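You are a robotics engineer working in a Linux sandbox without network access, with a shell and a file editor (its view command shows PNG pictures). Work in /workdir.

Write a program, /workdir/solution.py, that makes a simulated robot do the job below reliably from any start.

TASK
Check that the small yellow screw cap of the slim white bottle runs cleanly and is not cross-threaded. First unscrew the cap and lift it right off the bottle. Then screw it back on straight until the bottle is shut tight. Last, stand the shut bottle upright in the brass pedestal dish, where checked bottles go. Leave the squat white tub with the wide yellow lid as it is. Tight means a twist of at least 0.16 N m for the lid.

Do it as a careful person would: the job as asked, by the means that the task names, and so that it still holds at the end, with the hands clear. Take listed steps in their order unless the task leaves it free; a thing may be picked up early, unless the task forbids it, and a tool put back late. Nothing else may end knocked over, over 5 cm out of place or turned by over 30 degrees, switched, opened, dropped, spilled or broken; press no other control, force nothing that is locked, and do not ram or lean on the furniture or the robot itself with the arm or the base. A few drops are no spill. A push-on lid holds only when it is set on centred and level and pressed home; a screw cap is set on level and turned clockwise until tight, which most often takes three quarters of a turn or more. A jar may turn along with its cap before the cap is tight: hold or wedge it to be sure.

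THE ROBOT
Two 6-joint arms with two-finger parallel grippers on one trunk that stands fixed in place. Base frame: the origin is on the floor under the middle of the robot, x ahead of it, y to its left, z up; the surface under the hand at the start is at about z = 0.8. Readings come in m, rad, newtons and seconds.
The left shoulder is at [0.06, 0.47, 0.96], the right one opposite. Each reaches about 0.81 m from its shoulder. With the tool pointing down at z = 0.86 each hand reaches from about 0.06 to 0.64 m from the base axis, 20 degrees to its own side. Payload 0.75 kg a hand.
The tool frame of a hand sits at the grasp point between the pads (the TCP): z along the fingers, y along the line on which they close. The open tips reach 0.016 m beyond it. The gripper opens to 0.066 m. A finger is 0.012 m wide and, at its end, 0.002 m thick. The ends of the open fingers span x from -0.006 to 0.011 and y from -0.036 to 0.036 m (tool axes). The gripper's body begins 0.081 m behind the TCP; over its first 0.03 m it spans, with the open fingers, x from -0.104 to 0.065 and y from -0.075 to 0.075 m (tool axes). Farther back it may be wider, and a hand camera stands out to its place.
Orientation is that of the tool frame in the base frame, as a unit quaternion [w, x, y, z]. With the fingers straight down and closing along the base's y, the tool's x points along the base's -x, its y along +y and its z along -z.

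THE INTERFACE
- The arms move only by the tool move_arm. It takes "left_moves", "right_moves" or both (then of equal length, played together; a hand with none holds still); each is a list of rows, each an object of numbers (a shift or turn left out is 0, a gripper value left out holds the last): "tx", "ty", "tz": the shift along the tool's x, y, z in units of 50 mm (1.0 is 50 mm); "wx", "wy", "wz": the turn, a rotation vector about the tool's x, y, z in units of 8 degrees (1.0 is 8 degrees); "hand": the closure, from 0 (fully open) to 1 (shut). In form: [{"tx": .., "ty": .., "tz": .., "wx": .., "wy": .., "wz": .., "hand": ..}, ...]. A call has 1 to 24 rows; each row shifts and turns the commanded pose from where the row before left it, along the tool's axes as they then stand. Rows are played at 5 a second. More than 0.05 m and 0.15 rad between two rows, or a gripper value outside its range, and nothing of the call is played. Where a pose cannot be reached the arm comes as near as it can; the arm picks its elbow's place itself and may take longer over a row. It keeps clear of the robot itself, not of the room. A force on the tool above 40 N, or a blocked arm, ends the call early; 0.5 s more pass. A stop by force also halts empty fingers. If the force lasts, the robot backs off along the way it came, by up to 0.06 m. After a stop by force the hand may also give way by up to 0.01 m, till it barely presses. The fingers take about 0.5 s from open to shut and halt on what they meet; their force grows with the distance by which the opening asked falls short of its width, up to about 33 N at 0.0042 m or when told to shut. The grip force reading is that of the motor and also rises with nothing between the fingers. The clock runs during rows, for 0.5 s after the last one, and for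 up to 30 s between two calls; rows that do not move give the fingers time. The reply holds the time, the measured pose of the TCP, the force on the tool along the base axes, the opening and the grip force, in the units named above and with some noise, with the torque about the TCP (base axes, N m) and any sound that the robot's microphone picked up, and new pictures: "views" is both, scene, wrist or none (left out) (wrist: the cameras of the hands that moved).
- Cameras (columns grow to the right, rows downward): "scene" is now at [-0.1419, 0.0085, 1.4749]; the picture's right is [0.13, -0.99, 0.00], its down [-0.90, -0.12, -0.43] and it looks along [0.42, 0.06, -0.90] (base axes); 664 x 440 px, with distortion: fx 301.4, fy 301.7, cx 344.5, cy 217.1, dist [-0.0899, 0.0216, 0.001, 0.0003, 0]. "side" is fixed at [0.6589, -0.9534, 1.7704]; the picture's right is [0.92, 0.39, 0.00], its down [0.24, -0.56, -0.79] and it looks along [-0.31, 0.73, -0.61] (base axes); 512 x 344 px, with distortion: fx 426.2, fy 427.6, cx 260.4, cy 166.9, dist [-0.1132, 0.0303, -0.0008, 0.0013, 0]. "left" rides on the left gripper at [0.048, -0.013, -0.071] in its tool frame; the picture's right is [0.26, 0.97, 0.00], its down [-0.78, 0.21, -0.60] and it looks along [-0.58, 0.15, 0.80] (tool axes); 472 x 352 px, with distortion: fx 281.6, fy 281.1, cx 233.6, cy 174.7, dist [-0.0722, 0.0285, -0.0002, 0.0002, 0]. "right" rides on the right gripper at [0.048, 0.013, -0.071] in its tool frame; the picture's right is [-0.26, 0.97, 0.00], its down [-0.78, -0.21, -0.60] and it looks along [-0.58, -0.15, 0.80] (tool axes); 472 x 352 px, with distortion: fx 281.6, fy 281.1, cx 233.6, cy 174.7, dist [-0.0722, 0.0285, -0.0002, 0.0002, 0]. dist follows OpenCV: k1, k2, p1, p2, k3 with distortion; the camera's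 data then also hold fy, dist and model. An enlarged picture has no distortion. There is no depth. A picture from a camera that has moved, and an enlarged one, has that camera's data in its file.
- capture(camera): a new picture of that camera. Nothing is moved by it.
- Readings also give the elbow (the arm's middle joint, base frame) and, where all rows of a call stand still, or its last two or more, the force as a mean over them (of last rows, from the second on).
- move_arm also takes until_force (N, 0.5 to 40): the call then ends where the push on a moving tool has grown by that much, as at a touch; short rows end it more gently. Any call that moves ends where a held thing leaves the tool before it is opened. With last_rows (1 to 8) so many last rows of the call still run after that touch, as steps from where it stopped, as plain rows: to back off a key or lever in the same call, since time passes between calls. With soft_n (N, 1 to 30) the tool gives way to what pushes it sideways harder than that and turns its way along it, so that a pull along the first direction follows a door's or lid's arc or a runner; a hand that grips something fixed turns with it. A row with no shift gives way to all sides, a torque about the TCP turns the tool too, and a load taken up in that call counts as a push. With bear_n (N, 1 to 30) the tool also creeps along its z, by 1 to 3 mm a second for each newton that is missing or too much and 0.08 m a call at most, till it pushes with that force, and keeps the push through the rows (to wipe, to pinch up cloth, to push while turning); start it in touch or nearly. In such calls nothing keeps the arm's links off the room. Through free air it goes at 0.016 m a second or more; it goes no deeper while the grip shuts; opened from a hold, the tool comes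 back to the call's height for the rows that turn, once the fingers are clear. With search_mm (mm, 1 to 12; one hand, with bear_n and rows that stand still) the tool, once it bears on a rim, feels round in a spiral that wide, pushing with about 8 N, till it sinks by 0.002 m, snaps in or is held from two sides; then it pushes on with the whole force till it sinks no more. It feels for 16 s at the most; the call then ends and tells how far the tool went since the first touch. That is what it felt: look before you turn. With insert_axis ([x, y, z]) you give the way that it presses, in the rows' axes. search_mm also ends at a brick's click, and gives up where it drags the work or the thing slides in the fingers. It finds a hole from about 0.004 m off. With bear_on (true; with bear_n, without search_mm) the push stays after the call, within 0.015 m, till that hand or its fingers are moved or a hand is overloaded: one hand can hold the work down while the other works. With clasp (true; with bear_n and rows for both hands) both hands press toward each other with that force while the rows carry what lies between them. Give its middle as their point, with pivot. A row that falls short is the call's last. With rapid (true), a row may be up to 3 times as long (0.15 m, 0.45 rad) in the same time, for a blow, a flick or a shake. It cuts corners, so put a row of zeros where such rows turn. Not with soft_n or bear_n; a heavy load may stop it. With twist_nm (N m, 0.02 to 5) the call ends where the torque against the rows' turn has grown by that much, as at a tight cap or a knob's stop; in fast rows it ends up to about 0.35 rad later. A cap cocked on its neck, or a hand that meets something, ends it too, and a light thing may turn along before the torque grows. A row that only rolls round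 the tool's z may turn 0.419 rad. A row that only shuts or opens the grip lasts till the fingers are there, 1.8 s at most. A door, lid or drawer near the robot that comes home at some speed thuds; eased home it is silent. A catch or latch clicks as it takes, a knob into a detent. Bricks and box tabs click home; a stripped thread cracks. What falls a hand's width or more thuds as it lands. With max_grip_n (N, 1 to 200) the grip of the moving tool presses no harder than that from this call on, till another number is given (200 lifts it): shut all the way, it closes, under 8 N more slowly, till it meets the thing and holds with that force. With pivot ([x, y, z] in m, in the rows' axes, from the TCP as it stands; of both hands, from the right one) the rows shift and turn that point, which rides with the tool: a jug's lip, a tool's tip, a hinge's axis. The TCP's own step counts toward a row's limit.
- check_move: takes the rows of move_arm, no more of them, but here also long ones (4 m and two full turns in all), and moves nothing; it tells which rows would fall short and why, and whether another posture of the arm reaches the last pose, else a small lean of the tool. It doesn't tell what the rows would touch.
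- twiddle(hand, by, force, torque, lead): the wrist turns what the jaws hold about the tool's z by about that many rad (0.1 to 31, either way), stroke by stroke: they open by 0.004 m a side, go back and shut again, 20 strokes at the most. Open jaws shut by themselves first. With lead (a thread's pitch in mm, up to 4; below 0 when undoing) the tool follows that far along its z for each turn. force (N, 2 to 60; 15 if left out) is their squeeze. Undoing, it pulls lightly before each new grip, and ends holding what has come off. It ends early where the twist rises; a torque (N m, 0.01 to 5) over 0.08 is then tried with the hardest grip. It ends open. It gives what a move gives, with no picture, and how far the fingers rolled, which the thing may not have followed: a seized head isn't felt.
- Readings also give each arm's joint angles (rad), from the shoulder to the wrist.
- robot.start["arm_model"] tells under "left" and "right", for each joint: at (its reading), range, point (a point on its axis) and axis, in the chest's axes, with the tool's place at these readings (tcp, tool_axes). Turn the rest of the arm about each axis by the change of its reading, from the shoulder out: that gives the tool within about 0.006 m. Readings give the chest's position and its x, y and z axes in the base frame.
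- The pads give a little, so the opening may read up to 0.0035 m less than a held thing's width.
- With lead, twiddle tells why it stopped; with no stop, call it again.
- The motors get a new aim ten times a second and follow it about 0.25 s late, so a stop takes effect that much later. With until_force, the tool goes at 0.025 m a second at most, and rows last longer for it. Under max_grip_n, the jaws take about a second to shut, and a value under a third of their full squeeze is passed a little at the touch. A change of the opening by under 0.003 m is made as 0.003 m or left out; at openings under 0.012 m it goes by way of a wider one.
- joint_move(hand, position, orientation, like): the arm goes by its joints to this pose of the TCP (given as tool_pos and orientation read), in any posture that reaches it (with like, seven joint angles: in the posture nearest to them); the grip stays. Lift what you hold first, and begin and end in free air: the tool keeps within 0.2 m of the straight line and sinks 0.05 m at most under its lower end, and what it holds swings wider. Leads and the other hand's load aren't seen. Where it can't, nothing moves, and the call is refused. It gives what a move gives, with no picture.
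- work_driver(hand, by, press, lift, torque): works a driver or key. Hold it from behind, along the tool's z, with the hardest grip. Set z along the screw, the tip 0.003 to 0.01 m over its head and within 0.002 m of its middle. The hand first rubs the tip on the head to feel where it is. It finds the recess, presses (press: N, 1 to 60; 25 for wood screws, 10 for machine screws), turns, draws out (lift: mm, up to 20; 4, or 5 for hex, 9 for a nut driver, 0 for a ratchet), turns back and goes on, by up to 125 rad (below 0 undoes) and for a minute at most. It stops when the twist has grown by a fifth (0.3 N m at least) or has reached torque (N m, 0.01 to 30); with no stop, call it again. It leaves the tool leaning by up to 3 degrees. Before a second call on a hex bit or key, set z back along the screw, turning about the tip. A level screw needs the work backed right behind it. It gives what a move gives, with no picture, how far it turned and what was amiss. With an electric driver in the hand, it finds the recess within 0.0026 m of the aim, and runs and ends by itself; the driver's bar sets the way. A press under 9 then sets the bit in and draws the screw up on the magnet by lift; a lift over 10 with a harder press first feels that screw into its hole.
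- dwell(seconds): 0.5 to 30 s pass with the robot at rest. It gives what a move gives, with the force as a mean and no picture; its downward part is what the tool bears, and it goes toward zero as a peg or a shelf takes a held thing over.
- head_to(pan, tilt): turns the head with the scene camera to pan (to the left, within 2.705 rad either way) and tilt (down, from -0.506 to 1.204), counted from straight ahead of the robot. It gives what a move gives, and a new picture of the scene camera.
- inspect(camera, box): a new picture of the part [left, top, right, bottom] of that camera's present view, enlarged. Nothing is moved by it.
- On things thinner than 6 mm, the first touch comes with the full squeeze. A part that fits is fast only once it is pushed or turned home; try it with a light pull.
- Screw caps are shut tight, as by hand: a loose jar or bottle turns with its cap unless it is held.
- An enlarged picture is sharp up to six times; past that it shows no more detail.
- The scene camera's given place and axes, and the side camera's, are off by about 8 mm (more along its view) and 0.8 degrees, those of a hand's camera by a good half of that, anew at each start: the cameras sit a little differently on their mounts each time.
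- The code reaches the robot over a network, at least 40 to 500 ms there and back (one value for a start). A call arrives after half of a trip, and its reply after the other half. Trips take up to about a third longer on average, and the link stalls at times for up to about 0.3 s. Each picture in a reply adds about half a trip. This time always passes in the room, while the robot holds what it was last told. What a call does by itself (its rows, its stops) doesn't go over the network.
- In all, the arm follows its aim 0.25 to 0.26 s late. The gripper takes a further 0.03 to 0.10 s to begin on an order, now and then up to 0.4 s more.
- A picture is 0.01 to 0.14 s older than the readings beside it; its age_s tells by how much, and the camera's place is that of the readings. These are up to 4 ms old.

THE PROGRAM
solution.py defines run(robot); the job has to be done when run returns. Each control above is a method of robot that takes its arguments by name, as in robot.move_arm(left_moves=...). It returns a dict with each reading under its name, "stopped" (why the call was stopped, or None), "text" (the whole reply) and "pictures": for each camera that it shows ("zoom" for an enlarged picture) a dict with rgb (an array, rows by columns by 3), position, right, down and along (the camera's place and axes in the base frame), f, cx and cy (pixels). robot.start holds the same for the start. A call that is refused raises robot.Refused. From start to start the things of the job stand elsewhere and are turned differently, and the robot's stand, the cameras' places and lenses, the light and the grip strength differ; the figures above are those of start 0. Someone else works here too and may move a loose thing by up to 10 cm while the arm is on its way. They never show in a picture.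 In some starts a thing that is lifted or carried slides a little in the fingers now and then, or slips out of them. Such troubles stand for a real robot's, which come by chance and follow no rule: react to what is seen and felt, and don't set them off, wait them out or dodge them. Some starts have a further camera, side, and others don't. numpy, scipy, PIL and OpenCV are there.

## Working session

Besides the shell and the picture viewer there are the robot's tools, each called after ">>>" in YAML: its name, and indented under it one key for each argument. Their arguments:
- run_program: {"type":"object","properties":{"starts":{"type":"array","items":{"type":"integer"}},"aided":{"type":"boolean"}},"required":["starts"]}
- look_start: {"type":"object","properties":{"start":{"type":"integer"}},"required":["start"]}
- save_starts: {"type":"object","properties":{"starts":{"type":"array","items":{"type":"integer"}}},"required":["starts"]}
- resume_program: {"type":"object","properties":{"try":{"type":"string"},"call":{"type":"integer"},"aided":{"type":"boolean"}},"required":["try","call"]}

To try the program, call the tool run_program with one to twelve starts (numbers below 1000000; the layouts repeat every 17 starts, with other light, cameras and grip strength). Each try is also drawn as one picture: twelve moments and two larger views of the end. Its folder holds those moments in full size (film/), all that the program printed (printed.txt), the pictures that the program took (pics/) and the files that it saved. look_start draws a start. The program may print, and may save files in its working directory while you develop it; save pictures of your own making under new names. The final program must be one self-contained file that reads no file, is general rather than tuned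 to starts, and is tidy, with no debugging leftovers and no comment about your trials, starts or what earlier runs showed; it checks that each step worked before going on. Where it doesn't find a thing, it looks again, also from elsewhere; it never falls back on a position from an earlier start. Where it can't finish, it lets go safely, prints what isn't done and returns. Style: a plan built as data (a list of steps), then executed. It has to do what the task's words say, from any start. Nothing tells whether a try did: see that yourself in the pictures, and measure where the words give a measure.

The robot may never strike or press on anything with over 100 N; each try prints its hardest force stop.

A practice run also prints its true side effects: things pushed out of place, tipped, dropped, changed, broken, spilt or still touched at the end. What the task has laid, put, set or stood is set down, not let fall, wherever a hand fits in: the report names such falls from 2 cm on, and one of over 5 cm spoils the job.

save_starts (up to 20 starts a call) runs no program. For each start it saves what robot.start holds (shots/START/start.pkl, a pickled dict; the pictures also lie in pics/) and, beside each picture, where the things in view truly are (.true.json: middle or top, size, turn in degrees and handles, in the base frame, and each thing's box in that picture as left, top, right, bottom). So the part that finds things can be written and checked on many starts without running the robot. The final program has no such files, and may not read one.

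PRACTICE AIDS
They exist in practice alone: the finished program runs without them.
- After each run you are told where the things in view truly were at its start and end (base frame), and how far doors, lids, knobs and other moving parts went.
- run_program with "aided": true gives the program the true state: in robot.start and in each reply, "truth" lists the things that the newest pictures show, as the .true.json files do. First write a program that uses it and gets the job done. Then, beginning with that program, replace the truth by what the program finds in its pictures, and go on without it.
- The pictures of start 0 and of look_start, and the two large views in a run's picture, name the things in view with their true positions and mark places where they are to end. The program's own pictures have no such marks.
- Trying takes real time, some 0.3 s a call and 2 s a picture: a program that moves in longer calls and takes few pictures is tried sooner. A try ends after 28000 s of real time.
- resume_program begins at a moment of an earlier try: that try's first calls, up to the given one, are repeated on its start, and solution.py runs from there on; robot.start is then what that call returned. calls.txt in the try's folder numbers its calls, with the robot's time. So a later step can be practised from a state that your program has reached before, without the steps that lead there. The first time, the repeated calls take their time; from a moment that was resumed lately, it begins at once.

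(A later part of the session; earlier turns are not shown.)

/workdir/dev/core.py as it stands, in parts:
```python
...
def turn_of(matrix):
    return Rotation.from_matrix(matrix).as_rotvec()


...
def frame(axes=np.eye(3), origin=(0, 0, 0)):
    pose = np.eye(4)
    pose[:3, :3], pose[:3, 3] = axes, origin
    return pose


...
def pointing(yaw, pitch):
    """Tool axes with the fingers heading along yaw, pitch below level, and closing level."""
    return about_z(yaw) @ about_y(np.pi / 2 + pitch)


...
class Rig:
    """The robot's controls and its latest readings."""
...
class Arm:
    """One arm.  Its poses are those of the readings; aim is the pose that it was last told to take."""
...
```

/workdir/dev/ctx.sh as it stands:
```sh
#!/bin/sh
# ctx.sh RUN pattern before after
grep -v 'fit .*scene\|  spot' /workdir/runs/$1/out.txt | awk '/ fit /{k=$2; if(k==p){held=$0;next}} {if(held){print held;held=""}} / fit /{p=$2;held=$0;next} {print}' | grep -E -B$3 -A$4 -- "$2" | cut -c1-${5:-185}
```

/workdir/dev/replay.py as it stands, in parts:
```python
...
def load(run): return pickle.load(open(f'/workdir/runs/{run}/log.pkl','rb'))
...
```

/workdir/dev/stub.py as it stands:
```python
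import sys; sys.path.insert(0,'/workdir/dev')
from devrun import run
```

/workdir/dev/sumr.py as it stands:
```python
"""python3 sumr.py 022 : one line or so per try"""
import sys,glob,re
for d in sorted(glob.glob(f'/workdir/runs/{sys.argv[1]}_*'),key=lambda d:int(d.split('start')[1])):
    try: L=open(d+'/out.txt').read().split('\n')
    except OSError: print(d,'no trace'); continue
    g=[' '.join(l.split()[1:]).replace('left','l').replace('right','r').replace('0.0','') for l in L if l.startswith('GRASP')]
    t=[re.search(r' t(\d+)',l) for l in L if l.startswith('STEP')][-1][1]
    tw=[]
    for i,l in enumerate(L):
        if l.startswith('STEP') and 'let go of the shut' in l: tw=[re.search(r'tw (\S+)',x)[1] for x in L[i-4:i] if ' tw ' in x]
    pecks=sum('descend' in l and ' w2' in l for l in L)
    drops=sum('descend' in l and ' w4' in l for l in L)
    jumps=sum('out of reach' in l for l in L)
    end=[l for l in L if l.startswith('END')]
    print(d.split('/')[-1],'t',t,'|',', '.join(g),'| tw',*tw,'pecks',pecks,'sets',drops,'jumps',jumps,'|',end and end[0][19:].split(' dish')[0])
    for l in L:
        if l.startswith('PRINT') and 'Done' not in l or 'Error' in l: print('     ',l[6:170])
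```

>>> run_program:
  starts: [1,3,8,14,15,16,17,19,21,23,27,28]
  aided: true

```text
start 1: the program ran to its end; ended at 321 s after 250 calls; force stops 0; side effects: none; picture: runs/022_start1/film.png
truly, at the start (base frame, m): micellar water bottle middle [0.438, 0.106, 0.866], turned -63.0 degrees; pedestal dish top [0.397, 0.279, 0.856], turned -94.0 degrees; lid middle [0.438, 0.106, 0.927], turned -63.0 degrees; pedestal dish middle [0.397, 0.279, 0.838], turned -94.0 degrees; lid middle [0.43, -0.193, 0.848], turned -90.0 degrees; body butter jar middle [0.43, -0.193, 0.825], turned -90.0 degrees; polish lid middle [0.63, -0.09, 0.815], turned -90.0 degrees; polish tin middle [0.63, -0.09, 0.808], turned -90.0 degrees; polish dauber middle [0.62, -0.18, 0.837], turned -90.0 degrees; third bench drawer middle [0.508, -0.113, 0.673], slid to -0.0 (shut 0.0, open 0.34)
truly, at the end (base frame, m): micellar water bottle middle [0.396, 0.279, 0.927], turned -49.0 degrees; pedestal dish top [0.397, 0.279, 0.856], turned -94.0 degrees; lid middle [0.394, 0.279, 0.988], turned -177.0 degrees; pedestal dish middle [0.397, 0.279, 0.838], turned -94.0 degrees; lid middle [0.43, -0.193, 0.848], turned -90.0 degrees; body butter jar middle [0.43, -0.193, 0.825], turned -90.0 degrees
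truly, parts that move: third bench drawer slides from 0 (shut) to 340 (open) mm: -0 at the start, -0 to -0 on the way, -0 at the end; second bench drawer slides from 0 (shut) to 340 (open) mm: 0 at the start, 0 to 0 on the way, 0 at the end
Done: the cap was off, is back on tight, and the bottle stands in the dish.

start 3: the program ran to its end; ended at 494 s after 324 calls; force stops 0; side effects: none; picture: runs/022_start3/film.png
truly, at the start (base frame, m): micellar water bottle middle [0.443, -0.145, 0.866], turned -134.0 degrees; pedestal dish top [0.357, 0.209, 0.856], turned 89.0 degrees; lid middle [0.443, -0.145, 0.927], turned -134.0 degrees; pedestal dish middle [0.357, 0.209, 0.838], turned 89.0 degrees; lid middle [0.38, -0.262, 0.848], turned -90.0 degrees; body butter jar middle [0.38, -0.262, 0.825], turned -90.0 degrees; polish dauber middle [0.57, -0.18, 0.837], turned -90.0 degrees; polish lid middle [0.58, -0.09, 0.815], turned -90.0 degrees; polish tin middle [0.58, -0.09, 0.808], turned -90.0 degrees
truly, at the end (base frame, m): micellar water bottle middle [0.355, 0.208, 0.927], turned -115.0 degrees; pedestal dish top [0.356, 0.207, 0.856], turned 88.0 degrees; lid middle [0.351, 0.211, 0.988], turned 104.0 degrees; lid middle [0.38, -0.262, 0.848], turned -90.0 degrees; body butter jar middle [0.38, -0.262, 0.825], turned -90.0 degrees; pedestal dish middle [0.356, 0.207, 0.838], turned 88.0 degrees
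truly, parts that move: third bench drawer slides from 0 (shut) to 340 (open) mm: -0 at the start, -0 to -0 on the way, -0 at the end; second bench drawer slides from 0 (shut) to 340 (open) mm: 0 at the start, 0 to 0 on the way, 0 at the end
Could not pick the bottle up: the left arm was stopped in row 10 (left hand): the held thing left the tool. Trying again.
Could not check that it stands there: the bottle leans in the dish. Trying again.
Done: the cap was off, is back on tight, and the bottle stands in the dish.

start 8: the program ran to its end; ended at 726 s after 498 calls; force stops 0; side effects: none; picture: runs/022_start8/film.png
truly, at the start (base frame, m): micellar water bottle middle [0.429, -0.064, 0.866], turned -8.0 degrees; pedestal dish top [0.349, 0.208, 0.856], turned 51.0 degrees; lid middle [0.429, -0.064, 0.927], turned -8.0 degrees; pedestal dish middle [0.349, 0.208, 0.838], turned 51.0 degrees; lid middle [0.38, -0.208, 0.848], turned -90.0 degrees; body butter jar middle [0.38, -0.208, 0.825], turned -90.0 degrees; polish dauber middle [0.57, -0.18, 0.837], turned -90.0 degrees; polish lid middle [0.58, -0.09, 0.815], turned -90.0 degrees; polish tin middle [0.58, -0.09, 0.808], turned -90.0 degrees; third bench drawer middle [0.458, -0.113, 0.673], slid to -0.0 (shut 0.0, open 0.34)
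truly, at the end (base frame, m): micellar water bottle middle [0.349, 0.208, 0.927], turned 3.0 degrees; pedestal dish top [0.349, 0.208, 0.856], turned 51.0 degrees; lid middle [0.348, 0.208, 0.988], turned -119.0 degrees; pedestal dish middle [0.349, 0.208, 0.838], turned 51.0 degrees; lid middle [0.38, -0.208, 0.848], turned -90.0 degrees; body butter jar middle [0.38, -0.208, 0.825], turned -90.0 degrees
truly, parts that move: third bench drawer slides from 0 (shut) to 340 (open) mm: -0 at the start, -0 to -0 on the way, -0 at the end; second bench drawer slides from 0 (shut) to 340 (open) mm: 0 at the start, 0 to 0 on the way, 0 at the end
Could not take hold of the bottle: the left arm was stopped in row 11 (left hand): the held thing left the tool. Trying again.
Could not take hold of the bottle: the bottle is not where it stood. Trying again.
Done: the cap was off, is back on tight, and the bottle stands in the dish.

start 14: the program ran to its end; ended at 324 s after 315 calls; force stops 0; side effects: none; picture: runs/022_start14/film.png
truly, at the start (base frame, m): micellar water bottle middle [0.286, -0.307, 0.866], turned -113.0 degrees; pedestal dish top [0.345, 0.128, 0.856], turned -74.0 degrees; lid middle [0.286, -0.307, 0.927], turned -113.0 degrees; lid middle [0.33, -0.409, 0.848], turned -90.0 degrees; body butter jar middle [0.33, -0.409, 0.825], turned -90.0 degrees; right yoke tassel cord middle [0.624, 0.561, 0.805]; pedestal dish middle [0.345, 0.128, 0.838], turned -74.0 degrees; right neck tassel cord middle [0.696, 0.585, 0.805]
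truly, at the end (base frame, m): micellar water bottle middle [0.268, -0.122, 0.866], turned -88.0 degrees; pedestal dish top [0.345, 0.128, 0.856], turned -74.0 degrees; lid middle [0.33, -0.409, 0.848], turned -90.0 degrees; body butter jar middle [0.33, -0.409, 0.825], turned -90.0 degrees; lid middle [0.268, -0.122, 0.927], turned -88.0 degrees; right yoke tassel cord middle [0.624, 0.561, 0.805]; lint roller middle [0.52, -0.73, 0.826], turned -90.0 degrees; pedestal dish middle [0.345, 0.128, 0.838], turned -74.0 degrees
truly, parts that move: fourth bench drawer slides from 0 (shut) to 340 (open) mm: 0 at the start, 0 to 0 on the way, 0 at the end
Could not take hold of the bottle: the left arm was stopped (left hand): the arm was blocked (hand on the robot's body). Trying again.
Could not take hold of the bottle: the left arm was stopped (left hand): the arm was blocked (hand on the robot's body). Trying again.
Could not take hold of the bottle: the robot refused joint_move: it found no way there; nothing moved. Trying again.
Could not take hold of the bottle: the left arm was stopped (left hand): the arm was blocked (hand on the robot's body). Trying again.
Could not take hold of the bottle: the robot refused joint_move: it found no way there; nothing moved. Trying again.
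Could not take hold of the bottle: the left arm was stopped (left hand): the arm was blocked (hand on the robot's body). Trying again.
Could not take hold of the bottle: the robot refused joint_move: it found no way there; nothing moved. Trying again.
Could not take hold of the bottle: the left arm was stopped (left hand): the arm was blocked (hand on the robot's body). Trying again.
Could not take hold of the bottle: the left arm was stopped (left hand): the arm was blocked (hand on the robot's body). Trying again.
Could not take hold of the bottle: the robot refused joint_move: it found no way there; nothing moved. Trying again.
Stopped: the left arm was stopped (left hand): the arm was blocked (hand on the robot's body). Not done: take hold of the bottle; grip the cap; unscrew the cap; lift the cap right off; set the cap back on straight; screw the cap tight; let go of the shut bottle; look at the bench again; pick the bottle up; bring it over the dish; stand it upright in the dish; take the hands clear; check that it stands there.

start 15: the program ran to its end; ended at 312 s after 269 calls; force stops 0; side effects: none; picture: runs/022_start15/film.png
truly, at the start (base frame, m): micellar water bottle middle [0.393, -0.182, 0.866], turned 129.0 degrees; pedestal dish top [0.404, 0.118, 0.856], turned 155.0 degrees; lid middle [0.393, -0.182, 0.927], turned 129.0 degrees; pedestal dish middle [0.404, 0.118, 0.838], turned 155.0 degrees; lid middle [0.415, -0.36, 0.848], turned -90.0 degrees; body butter jar middle [0.415, -0.36, 0.825], turned -90.0 degrees; polish dauber middle [0.57, -0.18, 0.837], turned -90.0 degrees; polish lid middle [0.58, -0.09, 0.815], turned -90.0 degrees; polish tin middle [0.58, -0.09, 0.808], turned -90.0 degrees
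truly, at the end (base frame, m): micellar water bottle middle [0.404, 0.117, 0.927], turned 154.0 degrees; pedestal dish top [0.404, 0.118, 0.856], turned 155.0 degrees; lid middle [0.415, -0.36, 0.848], turned -90.0 degrees; body butter jar middle [0.415, -0.36, 0.825], turned -90.0 degrees; lid middle [0.402, 0.114, 0.988], turned -8.0 degrees
truly, parts that move: third bench drawer slides from 0 (shut) to 340 (open) mm: -0 at the start, -0 to -0 on the way, -0 at the end; second bench drawer slides from 0 (shut) to 340 (open) mm: 0 at the start, 0 to 0 on the way, 0 at the end
Could not take hold of the bottle: the bottle is not where it stood. Trying again.
Could not take hold of the bottle: the bottle is not where it stood. Trying again.
Done: the cap was off, is back on tight, and the bottle stands in the dish.

start 16: the program ran to its end; ended at 306 s after 275 calls; force stops 0; side effects: none; picture: runs/022_start16/film.png
truly, at the start (base frame, m): micellar water bottle middle [0.382, -0.215, 0.866], turned -54.0 degrees; pedestal dish top [0.457, 0.112, 0.856], turned 0.0 degrees; lid middle [0.382, -0.215, 0.927], turned -54.0 degrees; pedestal dish middle [0.457, 0.112, 0.838], turned 0.0 degrees; lid middle [0.43, -0.419, 0.848], turned -90.0 degrees; body butter jar middle [0.43, -0.419, 0.825], turned -90.0 degrees; polish lid middle [0.63, -0.09, 0.815], turned -90.0 degrees
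truly, at the end (base frame, m): micellar water bottle middle [0.459, 0.112, 0.927], turned -46.0 degrees; pedestal dish top [0.457, 0.112, 0.856], turned 0.0 degrees; lid middle [0.43, -0.419, 0.848], turned -90.0 degrees; body butter jar middle [0.43, -0.419, 0.825], turned -90.0 degrees; lid middle [0.462, 0.111, 0.988], turned -176.0 degrees
truly, parts that move: third bench drawer slides from 0 (shut) to 340 (open) mm: -0 at the start, -0 to -0 on the way, -0 at the end; second bench drawer slides from 0 (shut) to 340 (open) mm: 0 at the start, 0 to 0 on the way, 0 at the end
Could not pick the bottle up: the right arm was stopped in row 8 (right hand): the held thing left the tool. Trying again.
Done: the cap was off, is back on tight, and the bottle stands in the dish.

start 17: the program ran to its end; ended at 250 s after 216 calls; force stops 0; side effects: none; picture: runs/022_start17/film.png
truly, at the start (base frame, m): micellar water bottle middle [0.286, 0.172, 0.866], turned 171.0 degrees; pedestal dish top [0.262, 0.376, 0.856], turned 107.0 degrees; pedestal dish middle [0.262, 0.376, 0.838], turned 107.0 degrees; lid middle [0.286, 0.172, 0.927], turned 171.0 degrees; neck scarf middle [0.661, -0.451, 0.805], its own corners [[0.482, -0.262, 0.809], [0.478, -0.609, 0.805], [0.82, -0.625, 0.812], [0.825, -0.279, 0.805]], 100% lying open; right yoke tassel cord middle [0.624, 0.511, 0.805]; lid middle [0.33, -0.12, 0.848], turned -90.0 degrees; polish dauber middle [0.52, -0.13, 0.837], turned -90.0 degrees; body butter jar middle [0.33, -0.12, 0.825], turned -90.0 degrees; lint roller middle [0.52, -0.78, 0.826], turned -90.0 degrees
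truly, at the end (base frame, m): micellar water bottle middle [0.263, 0.377, 0.927], turned -161.0 degrees; pedestal dish top [0.262, 0.376, 0.856], turned 107.0 degrees; lid middle [0.264, 0.378, 0.988], turned 79.0 degrees; pedestal dish middle [0.262, 0.376, 0.838], turned 107.0 degrees; right yoke tassel cord middle [0.624, 0.511, 0.805]; fourth bench drawer middle [0.408, -0.568, 0.673], slid to 0.0 (shut 0.0, open 0.34)
truly, parts that move: fourth bench drawer slides from 0 (shut) to 340 (open) mm: 0 at the start, 0 to 0 on the way, 0 at the end; second bench drawer slides from 0 (shut) to 340 (open) mm: 0 at the start, 0 to 0 on the way, 0 at the end; third bench drawer slides from 0 (shut) to 340 (open) mm: -0 at the start, -0 to -0 on the way, -0 at the end
Done: the cap was off, is back on tight, and the bottle stands in the dish.

start 19: the program ran to its end; ended at 452 s after 319 calls; force stops 0; side effects: none; picture: runs/022_start19/film.png
truly, at the start (base frame, m): micellar water bottle middle [0.506, -0.161, 0.866], turned -18.0 degrees; pedestal dish top [0.439, -0.01, 0.856], turned 145.0 degrees; pedestal dish middle [0.439, -0.01, 0.838], turned 145.0 degrees; lid middle [0.506, -0.161, 0.927], turned -18.0 degrees; lid middle [0.415, -0.31, 0.848], turned -90.0 degrees; body butter jar middle [0.415, -0.31, 0.825], turned -90.0 degrees; polish lid middle [0.58, -0.04, 0.815], turned -90.0 degrees; polish tin middle [0.58, -0.04, 0.808], turned -90.0 degrees; polish dauber middle [0.57, -0.13, 0.837], turned -90.0 degrees; third bench drawer middle [0.458, -0.063, 0.673], slid to -0.0 (shut 0.0, open 0.34)
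truly, at the end (base frame, m): micellar water bottle middle [0.44, -0.01, 0.927], turned 9.0 degrees; pedestal dish top [0.44, -0.01, 0.856], turned 145.0 degrees; lid middle [0.415, -0.31, 0.848], turned -90.0 degrees; body butter jar middle [0.415, -0.31, 0.825], turned -90.0 degrees
truly, parts that move: third bench drawer slides from 0 (shut) to 340 (open) mm: -0 at the start, -0 to -0 on the way, -0 at the end; fourth bench drawer slides from 0 (shut) to 340 (open) mm: 0 at the start, 0 to 0 on the way, 0 at the end; second bench drawer slides from 0 (shut) to 340 (open) mm: 0 at the start, 0 to 0 on the way, 0 at the end
Could not take hold of the bottle: the bottle is not where it stood. Trying again.
Done: the cap was off, is back on tight, and the bottle stands in the dish.

start 21: the program ran to its end; ended at 335 s after 224 calls; force stops 0; side effects: none; picture: runs/022_start21/film.png
truly, at the start (base frame, m): micellar water bottle middle [0.323, -0.201, 0.866], turned 66.0 degrees; pedestal dish top [0.385, 0.038, 0.856], turned -106.0 degrees; lid middle [0.323, -0.201, 0.927], turned 66.0 degrees; pedestal dish middle [0.385, 0.038, 0.838], turned -106.0 degrees; lid middle [0.38, -0.317, 0.848], turned -90.0 degrees; body butter jar middle [0.38, -0.317, 0.825], turned -90.0 degrees; polish dauber middle [0.57, -0.18, 0.837], turned -90.0 degrees; polish lid middle [0.58, -0.09, 0.815], turned -90.0 degrees; polish tin middle [0.58, -0.09, 0.808], turned -90.0 degrees; third bench drawer middle [0.458, -0.113, 0.673], slid to -0.0 (shut 0.0, open 0.34)
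truly, at the end (base frame, m): micellar water bottle middle [0.385, 0.039, 0.927], turned 73.0 degrees; pedestal dish top [0.385, 0.038, 0.856], turned -106.0 degrees; lid middle [0.38, -0.317, 0.848], turned -90.0 degrees; body butter jar middle [0.38, -0.317, 0.825], turned -90.0 degrees
truly, parts that move: third bench drawer slides from 0 (shut) to 340 (open) mm: -0 at the start, -0 to -0 on the way, -0 at the end; second bench drawer slides from 0 (shut) to 340 (open) mm: 0 at the start, 0 to 0 on the way, 0 at the end
Done: the cap was off, is back on tight, and the bottle stands in the dish.

start 23: the program ran to its end; ended at 271 s after 220 calls; force stops 0; side effects: none; picture: runs/022_start23/film.png
truly, at the start (base frame, m): micellar water bottle middle [0.396, -0.119, 0.866], turned -30.0 degrees; pedestal dish top [0.273, -0.099, 0.856], turned -3.0 degrees; lid middle [0.396, -0.119, 0.927], turned -30.0 degrees; pedestal dish middle [0.273, -0.099, 0.838], turned -3.0 degrees; lid middle [0.33, -0.366, 0.848], turned -90.0 degrees; body butter jar middle [0.33, -0.366, 0.825], turned -90.0 degrees; polish lid middle [0.53, -0.04, 0.815], turned -90.0 degrees; polish tin middle [0.53, -0.04, 0.808], turned -90.0 degrees; polish dauber middle [0.52, -0.13, 0.837], turned -90.0 degrees; shoe brush middle [0.625, -0.1, 0.82], turned -85.0 degrees
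truly, at the end (base frame, m): micellar water bottle middle [0.273, -0.098, 0.927], turned -6.0 degrees; pedestal dish top [0.273, -0.099, 0.856], turned -3.0 degrees; lid middle [0.33, -0.366, 0.848], turned -90.0 degrees; body butter jar middle [0.33, -0.366, 0.825], turned -90.0 degrees; lid middle [0.274, -0.097, 0.988], turned -147.0 degrees; right yoke tassel cord middle [0.624, 0.511, 0.805]; fourth bench drawer middle [0.408, -0.568, 0.673], slid to 0.0 (shut 0.0, open 0.34)
truly, parts that move: fourth bench drawer slides from 0 (shut) to 340 (open) mm: 0 at the start, 0 to 0 on the way, 0 at the end
Done: the cap was off, is back on tight, and the bottle stands in the dish.

start 27: the program ran to its end; ended at 313 s after 229 calls; force stops 0; side effects: none; picture: runs/022_start27/film.png
truly, at the start (base frame, m): micellar water bottle middle [0.38, -0.094, 0.866], turned 43.0 degrees; pedestal dish top [0.264, 0.086, 0.856], turned 161.0 degrees; pedestal dish middle [0.264, 0.086, 0.838], turned 161.0 degrees; lid middle [0.38, -0.094, 0.927], turned 43.0 degrees; lid middle [0.33, -0.209, 0.848], turned -90.0 degrees; body butter jar middle [0.33, -0.209, 0.825], turned -90.0 degrees; polish lid middle [0.53, -0.04, 0.815], turned -90.0 degrees; polish tin middle [0.53, -0.04, 0.808], turned -90.0 degrees; polish dauber middle [0.52, -0.13, 0.837], turned -90.0 degrees; shoe brush middle [0.625, -0.1, 0.82], turned -85.0 degrees
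truly, at the end (base frame, m): micellar water bottle middle [0.263, 0.086, 0.927], turned 56.0 degrees; pedestal dish top [0.264, 0.086, 0.856], turned 161.0 degrees; lid middle [0.33, -0.209, 0.848], turned -90.0 degrees; body butter jar middle [0.33, -0.209, 0.825], turned -90.0 degrees; lid middle [0.26, 0.087, 0.988], turned -87.0 degrees; right yoke tassel cord middle [0.624, 0.511, 0.805]; fourth bench drawer middle [0.408, -0.568, 0.673], slid to 0.0 (shut 0.0, open 0.34)
truly, parts that move: fourth bench drawer slides from 0 (shut) to 340 (open) mm: 0 at the start, 0 to 0 on the way, 0 at the end
Done: the cap was off, is back on tight, and the bottle stands in the dish.

start 28: the program ran to its end; ended at 270 s after 225 calls; force stops 0; side effects: none; picture: runs/022_start28/film.png
truly, at the start (base frame, m): micellar water bottle middle [0.388, 0.124, 0.866], turned 175.0 degrees; pedestal dish top [0.339, 0.279, 0.856], turned -17.0 degrees; lid middle [0.33, -0.206, 0.848], turned -90.0 degrees; pedestal dish middle [0.339, 0.279, 0.838], turned -17.0 degrees; body butter jar middle [0.33, -0.206, 0.825], turned -90.0 degrees; neck scarf middle [0.661, -0.451, 0.805], its own corners [[0.482, -0.262, 0.809], [0.478, -0.609, 0.805], [0.82, -0.625, 0.812], [0.825, -0.279, 0.805]], 100% lying open; lid middle [0.388, 0.124, 0.927], turned 175.0 degrees; polish dauber middle [0.52, -0.13, 0.837], turned -90.0 degrees; lint roller middle [0.52, -0.78, 0.826], turned -90.0 degrees
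truly, at the end (base frame, m): micellar water bottle middle [0.338, 0.278, 0.927], turned -159.0 degrees; pedestal dish top [0.339, 0.279, 0.856], turned -17.0 degrees; lid middle [0.337, 0.275, 0.988], turned 70.0 degrees; pedestal dish middle [0.339, 0.279, 0.838], turned -17.0 degrees; lid middle [0.33, -0.206, 0.848], turned -90.0 degrees; body butter jar middle [0.33, -0.206, 0.825], turned -90.0 degrees; right yoke tassel cord middle [0.624, 0.511, 0.805]; fourth bench drawer middle [0.408, -0.568, 0.673], slid to 0.0 (shut 0.0, open 0.34)
truly, parts that move: fourth bench drawer slides from 0 (shut) to 340 (open) mm: 0 at the start, 0 to 0 on the way, 0 at the end
Done: the cap was off, is back on tight, and the bottle stands in the dish.
```

```bash
cd /workdir/dev; python3 sumr.py 022 | grep -v '^     '; sh ctx.sh 022_start14 'PRINT Could not' 9 0 170 | head -24; python3 - <<'E'
import pickle,numpy as np
np.set_printoptions(precision=3,suppress=True,linewidth=200)
log=pickle.load(open('/workdir/runs/022_start14/log.pkl','rb'))
for i,l in enumerate(log):
    if 'blocked' in l['r']['text']:
        for k in(i-2,i-1,i): r=log[k]['last']; print(k+1,log[k]['call'],r['left_tool_pos'],r['left_joint angles'],r['left_elbow'],r['left_ft_force'])
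        break
E
```

```text
022_start1 t 319 | l 60 0 64, r 7 0 74, l 60 0 64 | tw 0.27 0.27 0.34 0.38 pecks 1 sets 2 jumps 0 | [1.2 0. 0.5] tilt 2
022_start3 t 491 | l 7 0 74, l 30 0 64, l 30 0 64, l 60 0 64 | tw 0.25 0.29 0.35 0.34 pecks 1 sets 5 jumps 1 | [3.3 -2.3 0.7] tilt 4
022_start8 t 723 | l 45 0 64, l 7 30 74, l 45 0 64, l 7 0 74, l 60 0 64 | tw 0.33 0.33 0.41 0.40 pecks 30 sets 2 jumps 1 | [1.1 0. 0.5] tilt 1
022_start14 t 301 | r 60 -40 64, l 7 30 74, l 7 30 74, l 7 30 74, l 7 30 74, l 7 30 74, l 7 30 74, l 7 30 74, l 7 30 74, l 7 30 74, l 7 30 74, l 7 30 74 | tw pecks 0 sets 1 jumps 11 | [-77. -250.  -60.5] tilt 0
022_start15 t 311 | l 7 0 74, l 7 0 74, l 7 0 74, r 30 -40 64 | tw 0.35 0.32 0.34 0.38 pecks 1 sets 1 jumps 2 | [2.2 2.3 0.6] tilt 3
022_start16 t 304 | l 7 0 74, r 45 0 64, r 30 0 64 | tw 0.34 0.32 0.35 0.43 pecks 1 sets 2 jumps 1 | [-1.3 1.1 0.6] tilt 3
022_start17 t 248 | r 7 0 74, l 60 0 64 | tw 0.30 0.32 0.37 0.40 pecks 1 sets 1 jumps 0 | [-0.1 -0.1 0.5] tilt 2
022_start19 t 449 | r 60 0 64, l 7 0 74, l 7 0 74, r 60 0 64 | tw 0.21 0.27 0.36 0.39 pecks 1 sets 4 jumps 2 | [-1.1 1.1 0.5] tilt 1
022_start21 t 332 | l 7 30 74, r 60 0 64 | tw 0.27 0.30 0.35 0.35 pecks 1 sets 1 jumps 0 | [0. -2.3 0.6] tilt 3
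022_start23 t 269 | l 7 -42 74, r 60 0 0.129 | tw 0.27 0.27 0.31 0.33 pecks 4 sets 0 jumps 0 | [-1.1 -0.1 0.5] tilt 2
022_start27 t 311 | l 7 -54 74, r 60 0 64 | tw 0.31 0.32 0.39 0.39 pecks 1 sets 2 jumps 0 | [2.3 -1.1 0.6] tilt 3
022_start28 t 268 | r 7 0 74, l 60 40 64 | tw 0.30 0.30 0.40 0.33 pecks 1 sets 2 jumps 0 | [0.1 2.3 0.6] tilt 3
GRASP left 7 30 0.074
79  reach [0.5 0.1 -1.3] l t80 p (164.9 -24.7 968.7) dp (1 4.6 -8.1) q6 0.97 tw 0.03 w66.0 B (268 -122 866) y-88 t0 C (268 -122 927) y-88 t0
 spot bottle True [0.2705 -0.1144 0.8  ] offset [3.1 12.6 0. ]
 spot dish False [0.3411 0.1356 0.8  ] offset [3.1 12.6 0. ]
 spot tub True [0.3384 -0.4049 0.8  ] offset [3.1 12.6 0. ]
   fit 88 left BOTTLE d [8.3 -3.7 -4.5] at [283.2 -113.2 795.8] tilt [-3.7 -4.1] [0.97 0.  1. ]
 plumb [272. -125.8 795.4] skew [-4.2 3.7 -0. ]
   >> 89 move_arm ["left hand out of reach, approached as far as the arm can: row 8 (row 8: the arm would meet the robot's body; short by 0.004 m and 0.035 rad)"]
   >> 90 joint_move ['stops so far: 1', "stopped (left hand): the arm was blocked (hand on the robot's body); the commanded pose is now the measured one"]
PRINT Could not take hold of the bottle: the left arm was stopped (left hand): the arm was blocked (hand on the robot's body). Trying again.
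--
   >> 101 move_arm ['stops so far: 1']
101  reach [0.2 1.5 -3. ] l t103 p (166.5 -34.3 967) dp (0.7 6 -9.9) q6 0.96 tw -0.00 w66.0 B (268 -122 866) y-88 t0 C (268 -122 927) y-88 t0
 spot bottle True [0.2722 -0.126  0.8  ] offset [4.6 1.2 0. ]
 spot dish False [0.3426 0.1242 0.8  ] offset [4.6 1.2 0. ]
 spot tub True [0.3399 -0.4163 0.8  ] offset [4.6 1.2 0. ]
   fit 110 left BOTTLE d [6.9 7.7 -3.5] at [283.4 -113.4 796.8] tilt [-3.7 -4.1] [0.99 0.  1. ]
 plumb [272.4 -125.6 795.7] skew [-4.1 3.7 -0. ]
   >> 111 move_arm ["left hand out of reach, approached as far as the arm can: row 8 (row 8: the arm would meet the robot's body; short by 0.005 m and 0.052 rad)", 'stops
   >> 112 joint_move ['stops so far: 2', "stopped (left hand): the arm was blocked (hand on the robot's body); the commanded pose is now the measured one"]
PRINT Could not take hold of the bottle: the left arm was stopped (left hand): the arm was blocked (hand on the robot's body). Trying again.
--
   >> 122 move_arm ['stops so far: 2']
   >> 123 move_arm ['stops so far: 2']
88 inspect [0.1649, -0.0247, 0.9687] [1.492, 0.309, 0.0, 1.539, -0.407, 0.983, 0.97] [0.0722, 0.3229, 1.228] [-0.1, 16.1, -1.5]
89 move_arm [0.209, -0.0691, 0.8828] [1.573, 0.668, 0.0, 1.834, -2.066, 1.023, 2.478] [0.0599, 0.2371, 1.1588] [0.0, 9.5, 6.2]
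90 joint_move [0.2089, -0.0696, 0.8831] [1.573, 0.672, 0.0, 1.834, -2.075, 1.03, 2.485] [0.06, 0.237, 1.158] [-0.1, -1.3, -2.1]
```

```bash
cd /workdir; cat > solution.py <<'E'
import sys; sys.path.insert(0,'/workdir/dev')
import core as C, numpy as np, re
def run(robot):
    rig=C.Rig(robot); arm=C.Arm(rig,'left')
    def rows(poses):
        out=[]
        for a,b in zip(poses,poses[1:]):
            s=np.linalg.inv(a)@b
            out.append(dict(zip(("tx","ty","tz","wx","wy","wz"),np.append(s[:3,3]/.05,C.turn_of(s[:3,:3])/np.radians(8)).tolist())))
        return out
    R=C.pointing(0,np.pi/2)
    for y in(0.0,0.15,0.3):
      for x in(0.06,0.1,0.12,0.14,0.16,0.18,0.2):
        zs=np.arange(0.98,0.76,-0.01)
        P=[arm.pose]+[C.frame(R,(x,y,z)) for z in zs]
        t=robot.check_move(left_moves=rows(P))['text']
        m=re.search(r'rows? (\d+)',t)
        print(y,x,m and round(zs[int(m[1])-1],3),t[:110].replace('\n',' ') if y==.15 and x<.11 else ('body' in t))
E
```

```text
(no output)
```

>>> run_program:
  starts: [14]
  aided: true

```text
start 14: the program ran to its end; ended at 2 s after 21 calls; force stops 0; side effects: none; picture: runs/023_start14/film.png
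truly, at the start (base frame, m): micellar water bottle middle [0.286, -0.307, 0.866], turned -113.0 degrees; pedestal dish top [0.345, 0.128, 0.856], turned -74.0 degrees; lid middle [0.286, -0.307, 0.927], turned -113.0 degrees; lid middle [0.33, -0.409, 0.848], turned -90.0 degrees; body butter jar middle [0.33, -0.409, 0.825], turned -90.0 degrees; right yoke tassel cord middle [0.624, 0.561, 0.805]; pedestal dish middle [0.345, 0.128, 0.838], turned -74.0 degrees; right neck tassel cord middle [0.696, 0.585, 0.805]
truly, at the end (base frame, m): micellar water bottle middle [0.286, -0.307, 0.866], turned -113.0 degrees; pedestal dish top [0.345, 0.128, 0.856], turned -74.0 degrees; lid middle [0.286, -0.307, 0.927], turned -113.0 degrees; lid middle [0.33, -0.409, 0.848], turned -90.0 degrees; body butter jar middle [0.33, -0.409, 0.825], turned -90.0 degrees; right yoke tassel cord middle [0.624, 0.561, 0.805]; pedestal dish middle [0.345, 0.128, 0.838], turned -74.0 degrees; right neck tassel cord middle [0.696, 0.585, 0.805]
0.0 0.06 0.85 True
0.0 0.1 0.84 True
0.0 0.12 0.84 True
0.0 0.14 0.84 True
0.0 0.16 0.84 True
0.0 0.18 0.84 True
0.0 0.2 0.78 True
0.15 0.06 0.85 left hand would fall short: row 14, 15, 16, 17, 18, 19, 20, 21, 22 (row 14: the arm would meet the robot's bod
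0.15 0.1 0.84 left hand would fall short: row 15, 16, 17, 18, 19, 20, 21, 22 (row 15: the arm would meet the robot's body; s
0.15 0.12 0.84 True
0.15 0.14 0.84 True
0.15 0.16 0.84 True
0.15 0.18 0.84 True
0.15 0.2 0.78 True
0.3 0.06 0.85 True
0.3 0.1 0.84 True
0.3 0.12 0.84 True
0.3 0.14 0.84 True
0.3 0.16 0.84 True
0.3 0.18 0.84 True
0.3 0.2 0.78 True
```

```bash
cd /workdir; cp dev/stub.py solution.py; cd dev; for s in 15 19 8; do sh ctx.sh 022_start$s 'not where it stood' 7 0 175; done
```

```text
 spot dish True [0.3989 0.1118 0.8  ] offset [0. 0. 0.]
 spot tub True [0.4109 -0.3674 0.8  ] offset [0. 0. 0.]
   fit 28 left BOTTLE d [10.1 10.7 11.4] at [399.6 -168.2 812. ] tilt [-0.5 -7.9] [0.71 0.17 0.36]
 plumb [395.3 -179.6 794.7] skew [-3.9 1.7 0. ]
   >> 29 move_arm ["left hand out of reach, approached as far as the arm can: row 5 (row 5: the arm can't take that pose from this posture; short by 0.006 m and 0.052 rad)"]
30  reach [-1.4 -0.8 -2.4] l t26 p (358 -109.5 881) dp (-2.9 -1 -5) q6 -0.05 tw -0.01 w66.0 B (393 -182 866) y129 t0 C (393 -182 927) y129 t0
   fit 31 left BOTTLE d [ 4.2 -19.2 -6.4] at [395.2 -202.  788.5] tilt [3.5 2.7] [0.28 0.5 0.32]
PRINT Could not take hold of the bottle: the bottle is not where it stood. Trying again.
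--
 spot bottle True [0.3953 -0.1796 0.8  ] offset [6.3 8.7 0. ]
 spot dish True [0.4054 0.1206 0.8  ] offset [6.3 8.7 0. ]
 spot tub True [0.4173 -0.3587 0.8  ] offset [6.3 8.7 0. ]
   fit 46 left BOTTLE d [ 3.1  7.3 -11.7] at [400.3 -167.6 788.5] tilt [-1.6 -3.9] [0.97 0.  0.96]
 plumb [395.4 -179.7 794.7] skew [-3.9 1.6 0. ]
48  reach [1.1 -0.  0.4] l t49 p (360.7 -108.8 883.7) dp (-2.5 3.6 -10.1) q6 -0.07 tw -0.02 w66.0 B (393 -182 866) y129 t0 C (393 -182 927) y129 t0
   fit 49 left BOTTLE d [ 7.5 -36.5  8.5] at [406.5 -214.6 803.3] tilt [-3. -1.3] [0.26 0.58 0.48]
PRINT Could not take hold of the bottle: the bottle is not where it stood. Trying again.
 spot dish False [0.4388 -0.0108 0.8  ] offset [6.2 -2.6 0. ]
 spot tub True [0.4137 -0.3033 0.8  ] offset [6.2 -2.6 0. ]
   fit 77 left BOTTLE d [-6.9 -16.2  6.9] at [317.7 -206.4 807.1] tilt [-3.8 1.4] [1.  0.  0.95]
 plumb [306.5 -202.4 800.7] skew [1.4 3.8 0. ]
   >> 78 move_arm ["left hand out of reach, approached as far as the arm can: row 5 (row 5: the arm can't take that pose from this posture; short by 0.008 m and 0.07 rad)"]
79  reach [2.6 0.6 -2.3] l t102 p (282.2 -127 887.1) dp (3.1 1.3 -4.8) q6 -0.06 tw 0.02 w66.0 B (318 -193 866) y-3 t0 C (318 -193 927) y-3 t0
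   fit 80 left BOTTLE d [-0.3 -10.3  7.7] at [302.6 -214.1 808.5] tilt [3.1 1.2] [0.24 0.09 0.25]
PRINT Could not take hold of the bottle: the bottle is not where it stood. Trying again.
 spot bottle True [0.4096 -0.0807 0.8  ] offset [-31.  -1.8  0. ]
 spot dish True [0.333 0.2077 0.8  ] offset [-31.  -1.8  0. ]
 spot tub True [0.3741 -0.2155 0.8  ] offset [-31.  -1.8  0. ]
   fit 56 left BOTTLE d [19.1 12.3 2.7] at [433.5 -62.2 803.1] tilt [-3.9 -5.3] [0.99 0.  1. ]
 plumb [422.2 -77.6 798.5] skew [-5.3 3.9 -0. ]
58  reach [-0.2 0.5 -3.3] l t78 p (351.3 -40.7 883.9) dp (-3.1 5.1 -30.6) q6 2.45 tw 0.05 w66.0 B (417 -77 866) y-8 t0 C (417 -77 927) y-8 t0
   fit 59 left BOTTLE d [7.9 0.7 4.4] at [430.6 -77. 802.9] tilt [-0.4 0.1] [0.37 0.08 0.48]
PRINT Could not take hold of the bottle: the bottle is not where it stood. Trying again.
```

```bash
cd /workdir/dev; wc -l p*.py core.py; cat build.sh; cat p1_geom.py
```

```text
   169 p1_geom.py
   337 p2_vision.py
   260 p3_arm.py
   104 p4_plan.py
   427 p5_job.py
    24 plantest.py
    21 plot.py
  1297 core.py
  2639 total
cd /workdir/dev; cat p[0-9]_*.py > core.py
"""Unscrew the slim bottle's cap, lift it off, screw it back on tight and stand the bottle in the dish.

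One hand holds the bottle on the bench from the side while the other works the cap from above.
The joint readings are too coarse for this, so every approach is steered by fitting the outlines
of the bottle, its cap and the dish to enlarged pictures.  Units: metres, radians, newtons.
"""
from collections import namedtuple
from contextlib import suppress

import cv2
import numpy as np
from scipy.spatial.transform import Rotation

HANDS = ("left", "right")
UP = np.array([0.0, 0.0, 1.0])
LEVEL = np.array([1.0, 1.0, 0.0])
BENCH = 0.8
OPEN = 0.066
DOWN = np.pi / 2


class Failed(Exception):
    """A step could not be done."""


class Changed(Failed):
    """Things are not where they were thought to be; the step may be begun again."""


# ---------------------------------------------------------------- geometry

def turn(vector):
    return Rotation.from_rotvec(vector).as_matrix()


def turn_of(matrix):
    return Rotation.from_matrix(matrix).as_rotvec()


def about_y(angle):
    c, s = np.cos(angle), np.sin(angle)
    return np.array([[c, 0, s], [0, 1, 0], [-s, 0, c]])


def about_z(angle):
    c, s = np.cos(angle), np.sin(angle)
    return np.array([[c, -s, 0], [s, c, 0], [0, 0, 1]])


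def frame(axes=np.eye(3), origin=(0, 0, 0)):
    pose = np.eye(4)
    pose[:3, :3], pose[:3, 3] = axes, origin
    return pose


def apply(pose, points):
    return np.asarray(points) @ pose[:3, :3].T + pose[:3, 3]


def shifted(pose, shift):
    return frame(pose[:3, :3], pose[:3, 3] + shift)


def nudged(pose, change, centre):
    """The pose shifted by change[:3] and turned by change[3:] about the point centre."""
    spin = turn(change[3:])
    return frame(spin @ pose[:3, :3], centre + spin @ (pose[:3, 3] - centre) + change[:3])


def swing(a, b):
    """The smallest turn that takes direction a to direction b."""
    axis = np.cross(a, b)
    return turn(axis / max(norm(axis), 1e-9) * angle_between(a, b))


def angle_between(a, b):
    return np.arctan2(norm(np.cross(a, b)), np.dot(a, b))


def norm(vector):
    return float(np.linalg.norm(vector))


def heading(yaw):
    return np.array([np.cos(yaw), np.sin(yaw), 0.0])


def pointing(yaw, pitch):
    """Tool axes with the fingers heading along yaw, pitch below level, and closing level."""
    return about_z(yaw) @ about_y(np.pi / 2 + pitch)


def foot_of(pose, height):
    """Where the foot of a thing would be if it stood upright and kept its point at that height."""
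    return apply(pose, height * UP) - height * UP


def miss(pose, goal):
    """The distance between two poses, with a turn counted as the arc that it gives at 5 cm."""
    return max(norm(pose[:3, 3] - goal[:3, 3]), 0.05 * norm(turn_of(pose[:3, :3].T @ goal[:3, :3])))


# ---------------------------------------------------------------- arm kinematics

UPPER_ARM, UPPER_BEND, FOREARM, HAND_LENGTH = 0.3059, 0.1974, 0.3, 0.1997
MIRROR = {"left": -1, "right": 1}


def shoulder(hand):
    return np.array([0.06, -0.47 * MIRROR[hand], 0.96])


def bearing(hand, place):
    return np.arctan2(place[1] - shoulder(hand)[1], place[0] - shoulder(hand)[0])


def wrist_of(hand, pose):
    """Where the wrist lies from the shoulder at a tool pose."""
    return pose[:3, 3] - HAND_LENGTH * pose[:3, 2] - shoulder(hand)


def links(hand, q):
    """Elbow, wrist and tool pose at the joint angles q."""
    side = MIRROR[hand]
    waist = about_z(side * q[0])
    elbow = shoulder(hand) + (waist @ about_y(q[1] + UPPER_BEND))[:, 2] * UPPER_ARM
    forearm = waist @ about_y(q[1] + q[2])
    wrist = elbow + forearm[:, 2] * FOREARM
    axes = forearm @ about_z(side * q[3]) @ about_y(q[4]) @ about_z(side * q[5])
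    return elbow, wrist, frame(axes, wrist + axes[:, 2] * HAND_LENGTH)


def solve(hand, pose, like=np.zeros(6)):
    """Joint angles for a tool pose, with the wrist nearest to like."""
    side = MIRROR[hand]
    wrist = wrist_of(hand, pose)
    span = np.clip(norm(wrist), 0.02, UPPER_ARM + FOREARM - 1e-6)
    waist = np.arctan2(wrist[1], wrist[0])
    lean = (np.arctan2(norm(wrist[:2]), wrist[2]) - UPPER_BEND
            - np.arccos((UPPER_ARM ** 2 + span ** 2 - FOREARM ** 2) / (2 * UPPER_ARM * span)))
    bend = np.pi + UPPER_BEND - np.arccos((UPPER_ARM ** 2 + FOREARM ** 2 - span ** 2) / (2 * UPPER_ARM * FOREARM))
    w = (about_z(waist) @ about_y(lean + bend)).T @ pose[:3, :3]
    options = [np.array([side * waist, lean, bend, side * np.arctan2(s * w[1, 2], s * w[0, 2]),
                         s * np.arccos(np.clip(w[2, 2], -1, 1)), side * np.arctan2(s * w[2, 1], -s * w[2, 0])])
               for s in (1, -1)]
    return min(options, key=lambda q: np.abs(q - like)[3:5].sum())


def stance(hand, foot, back, height, pitch, veer, skew=np.eye(3)):
    """The tool pose that faces an upright thing, back from it and height above its foot.

    The fingers point pitch below level and veer to the left of the line from the shoulder.
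    skew turns the tool as it is read into the tool as it truly is.  Unless they point down, it is
    the fingers as read that keep this heading, so that the forearm need not roll to mend the skew.
    """
    yaw = bearing(hand, foot) + veer
    if pitch < 1.3:
        fingers = about_z(-yaw) @ skew.T @ pointing(yaw, pitch)[:, 2]
        yaw -= np.arctan2(fingers[1], fingers[0])
    return frame(skew.T @ pointing(yaw, pitch), foot - back * heading(yaw) + height * UP)


def arc(hand, start, goal, share):
    """The pose part of the way from start to goal, on a path that swings round the shoulder."""
    angles = [bearing(hand, pose[:3, 3]) for pose in (start, goal)]
    first, last = (np.linalg.inv(frame(about_z(angle), shoulder(hand))) @ pose for angle, pose in zip(angles, (start, goal)))
    between = frame(first[:3, :3] @ turn(share * turn_of(first[:3, :3].T @ last[:3, :3])),
                    first[:3, 3] + share * (last[:3, 3] - first[:3, 3]))
    return frame(about_z(angles[0] + share * (angles[1] - angles[0])), shoulder(hand)) @ between
```

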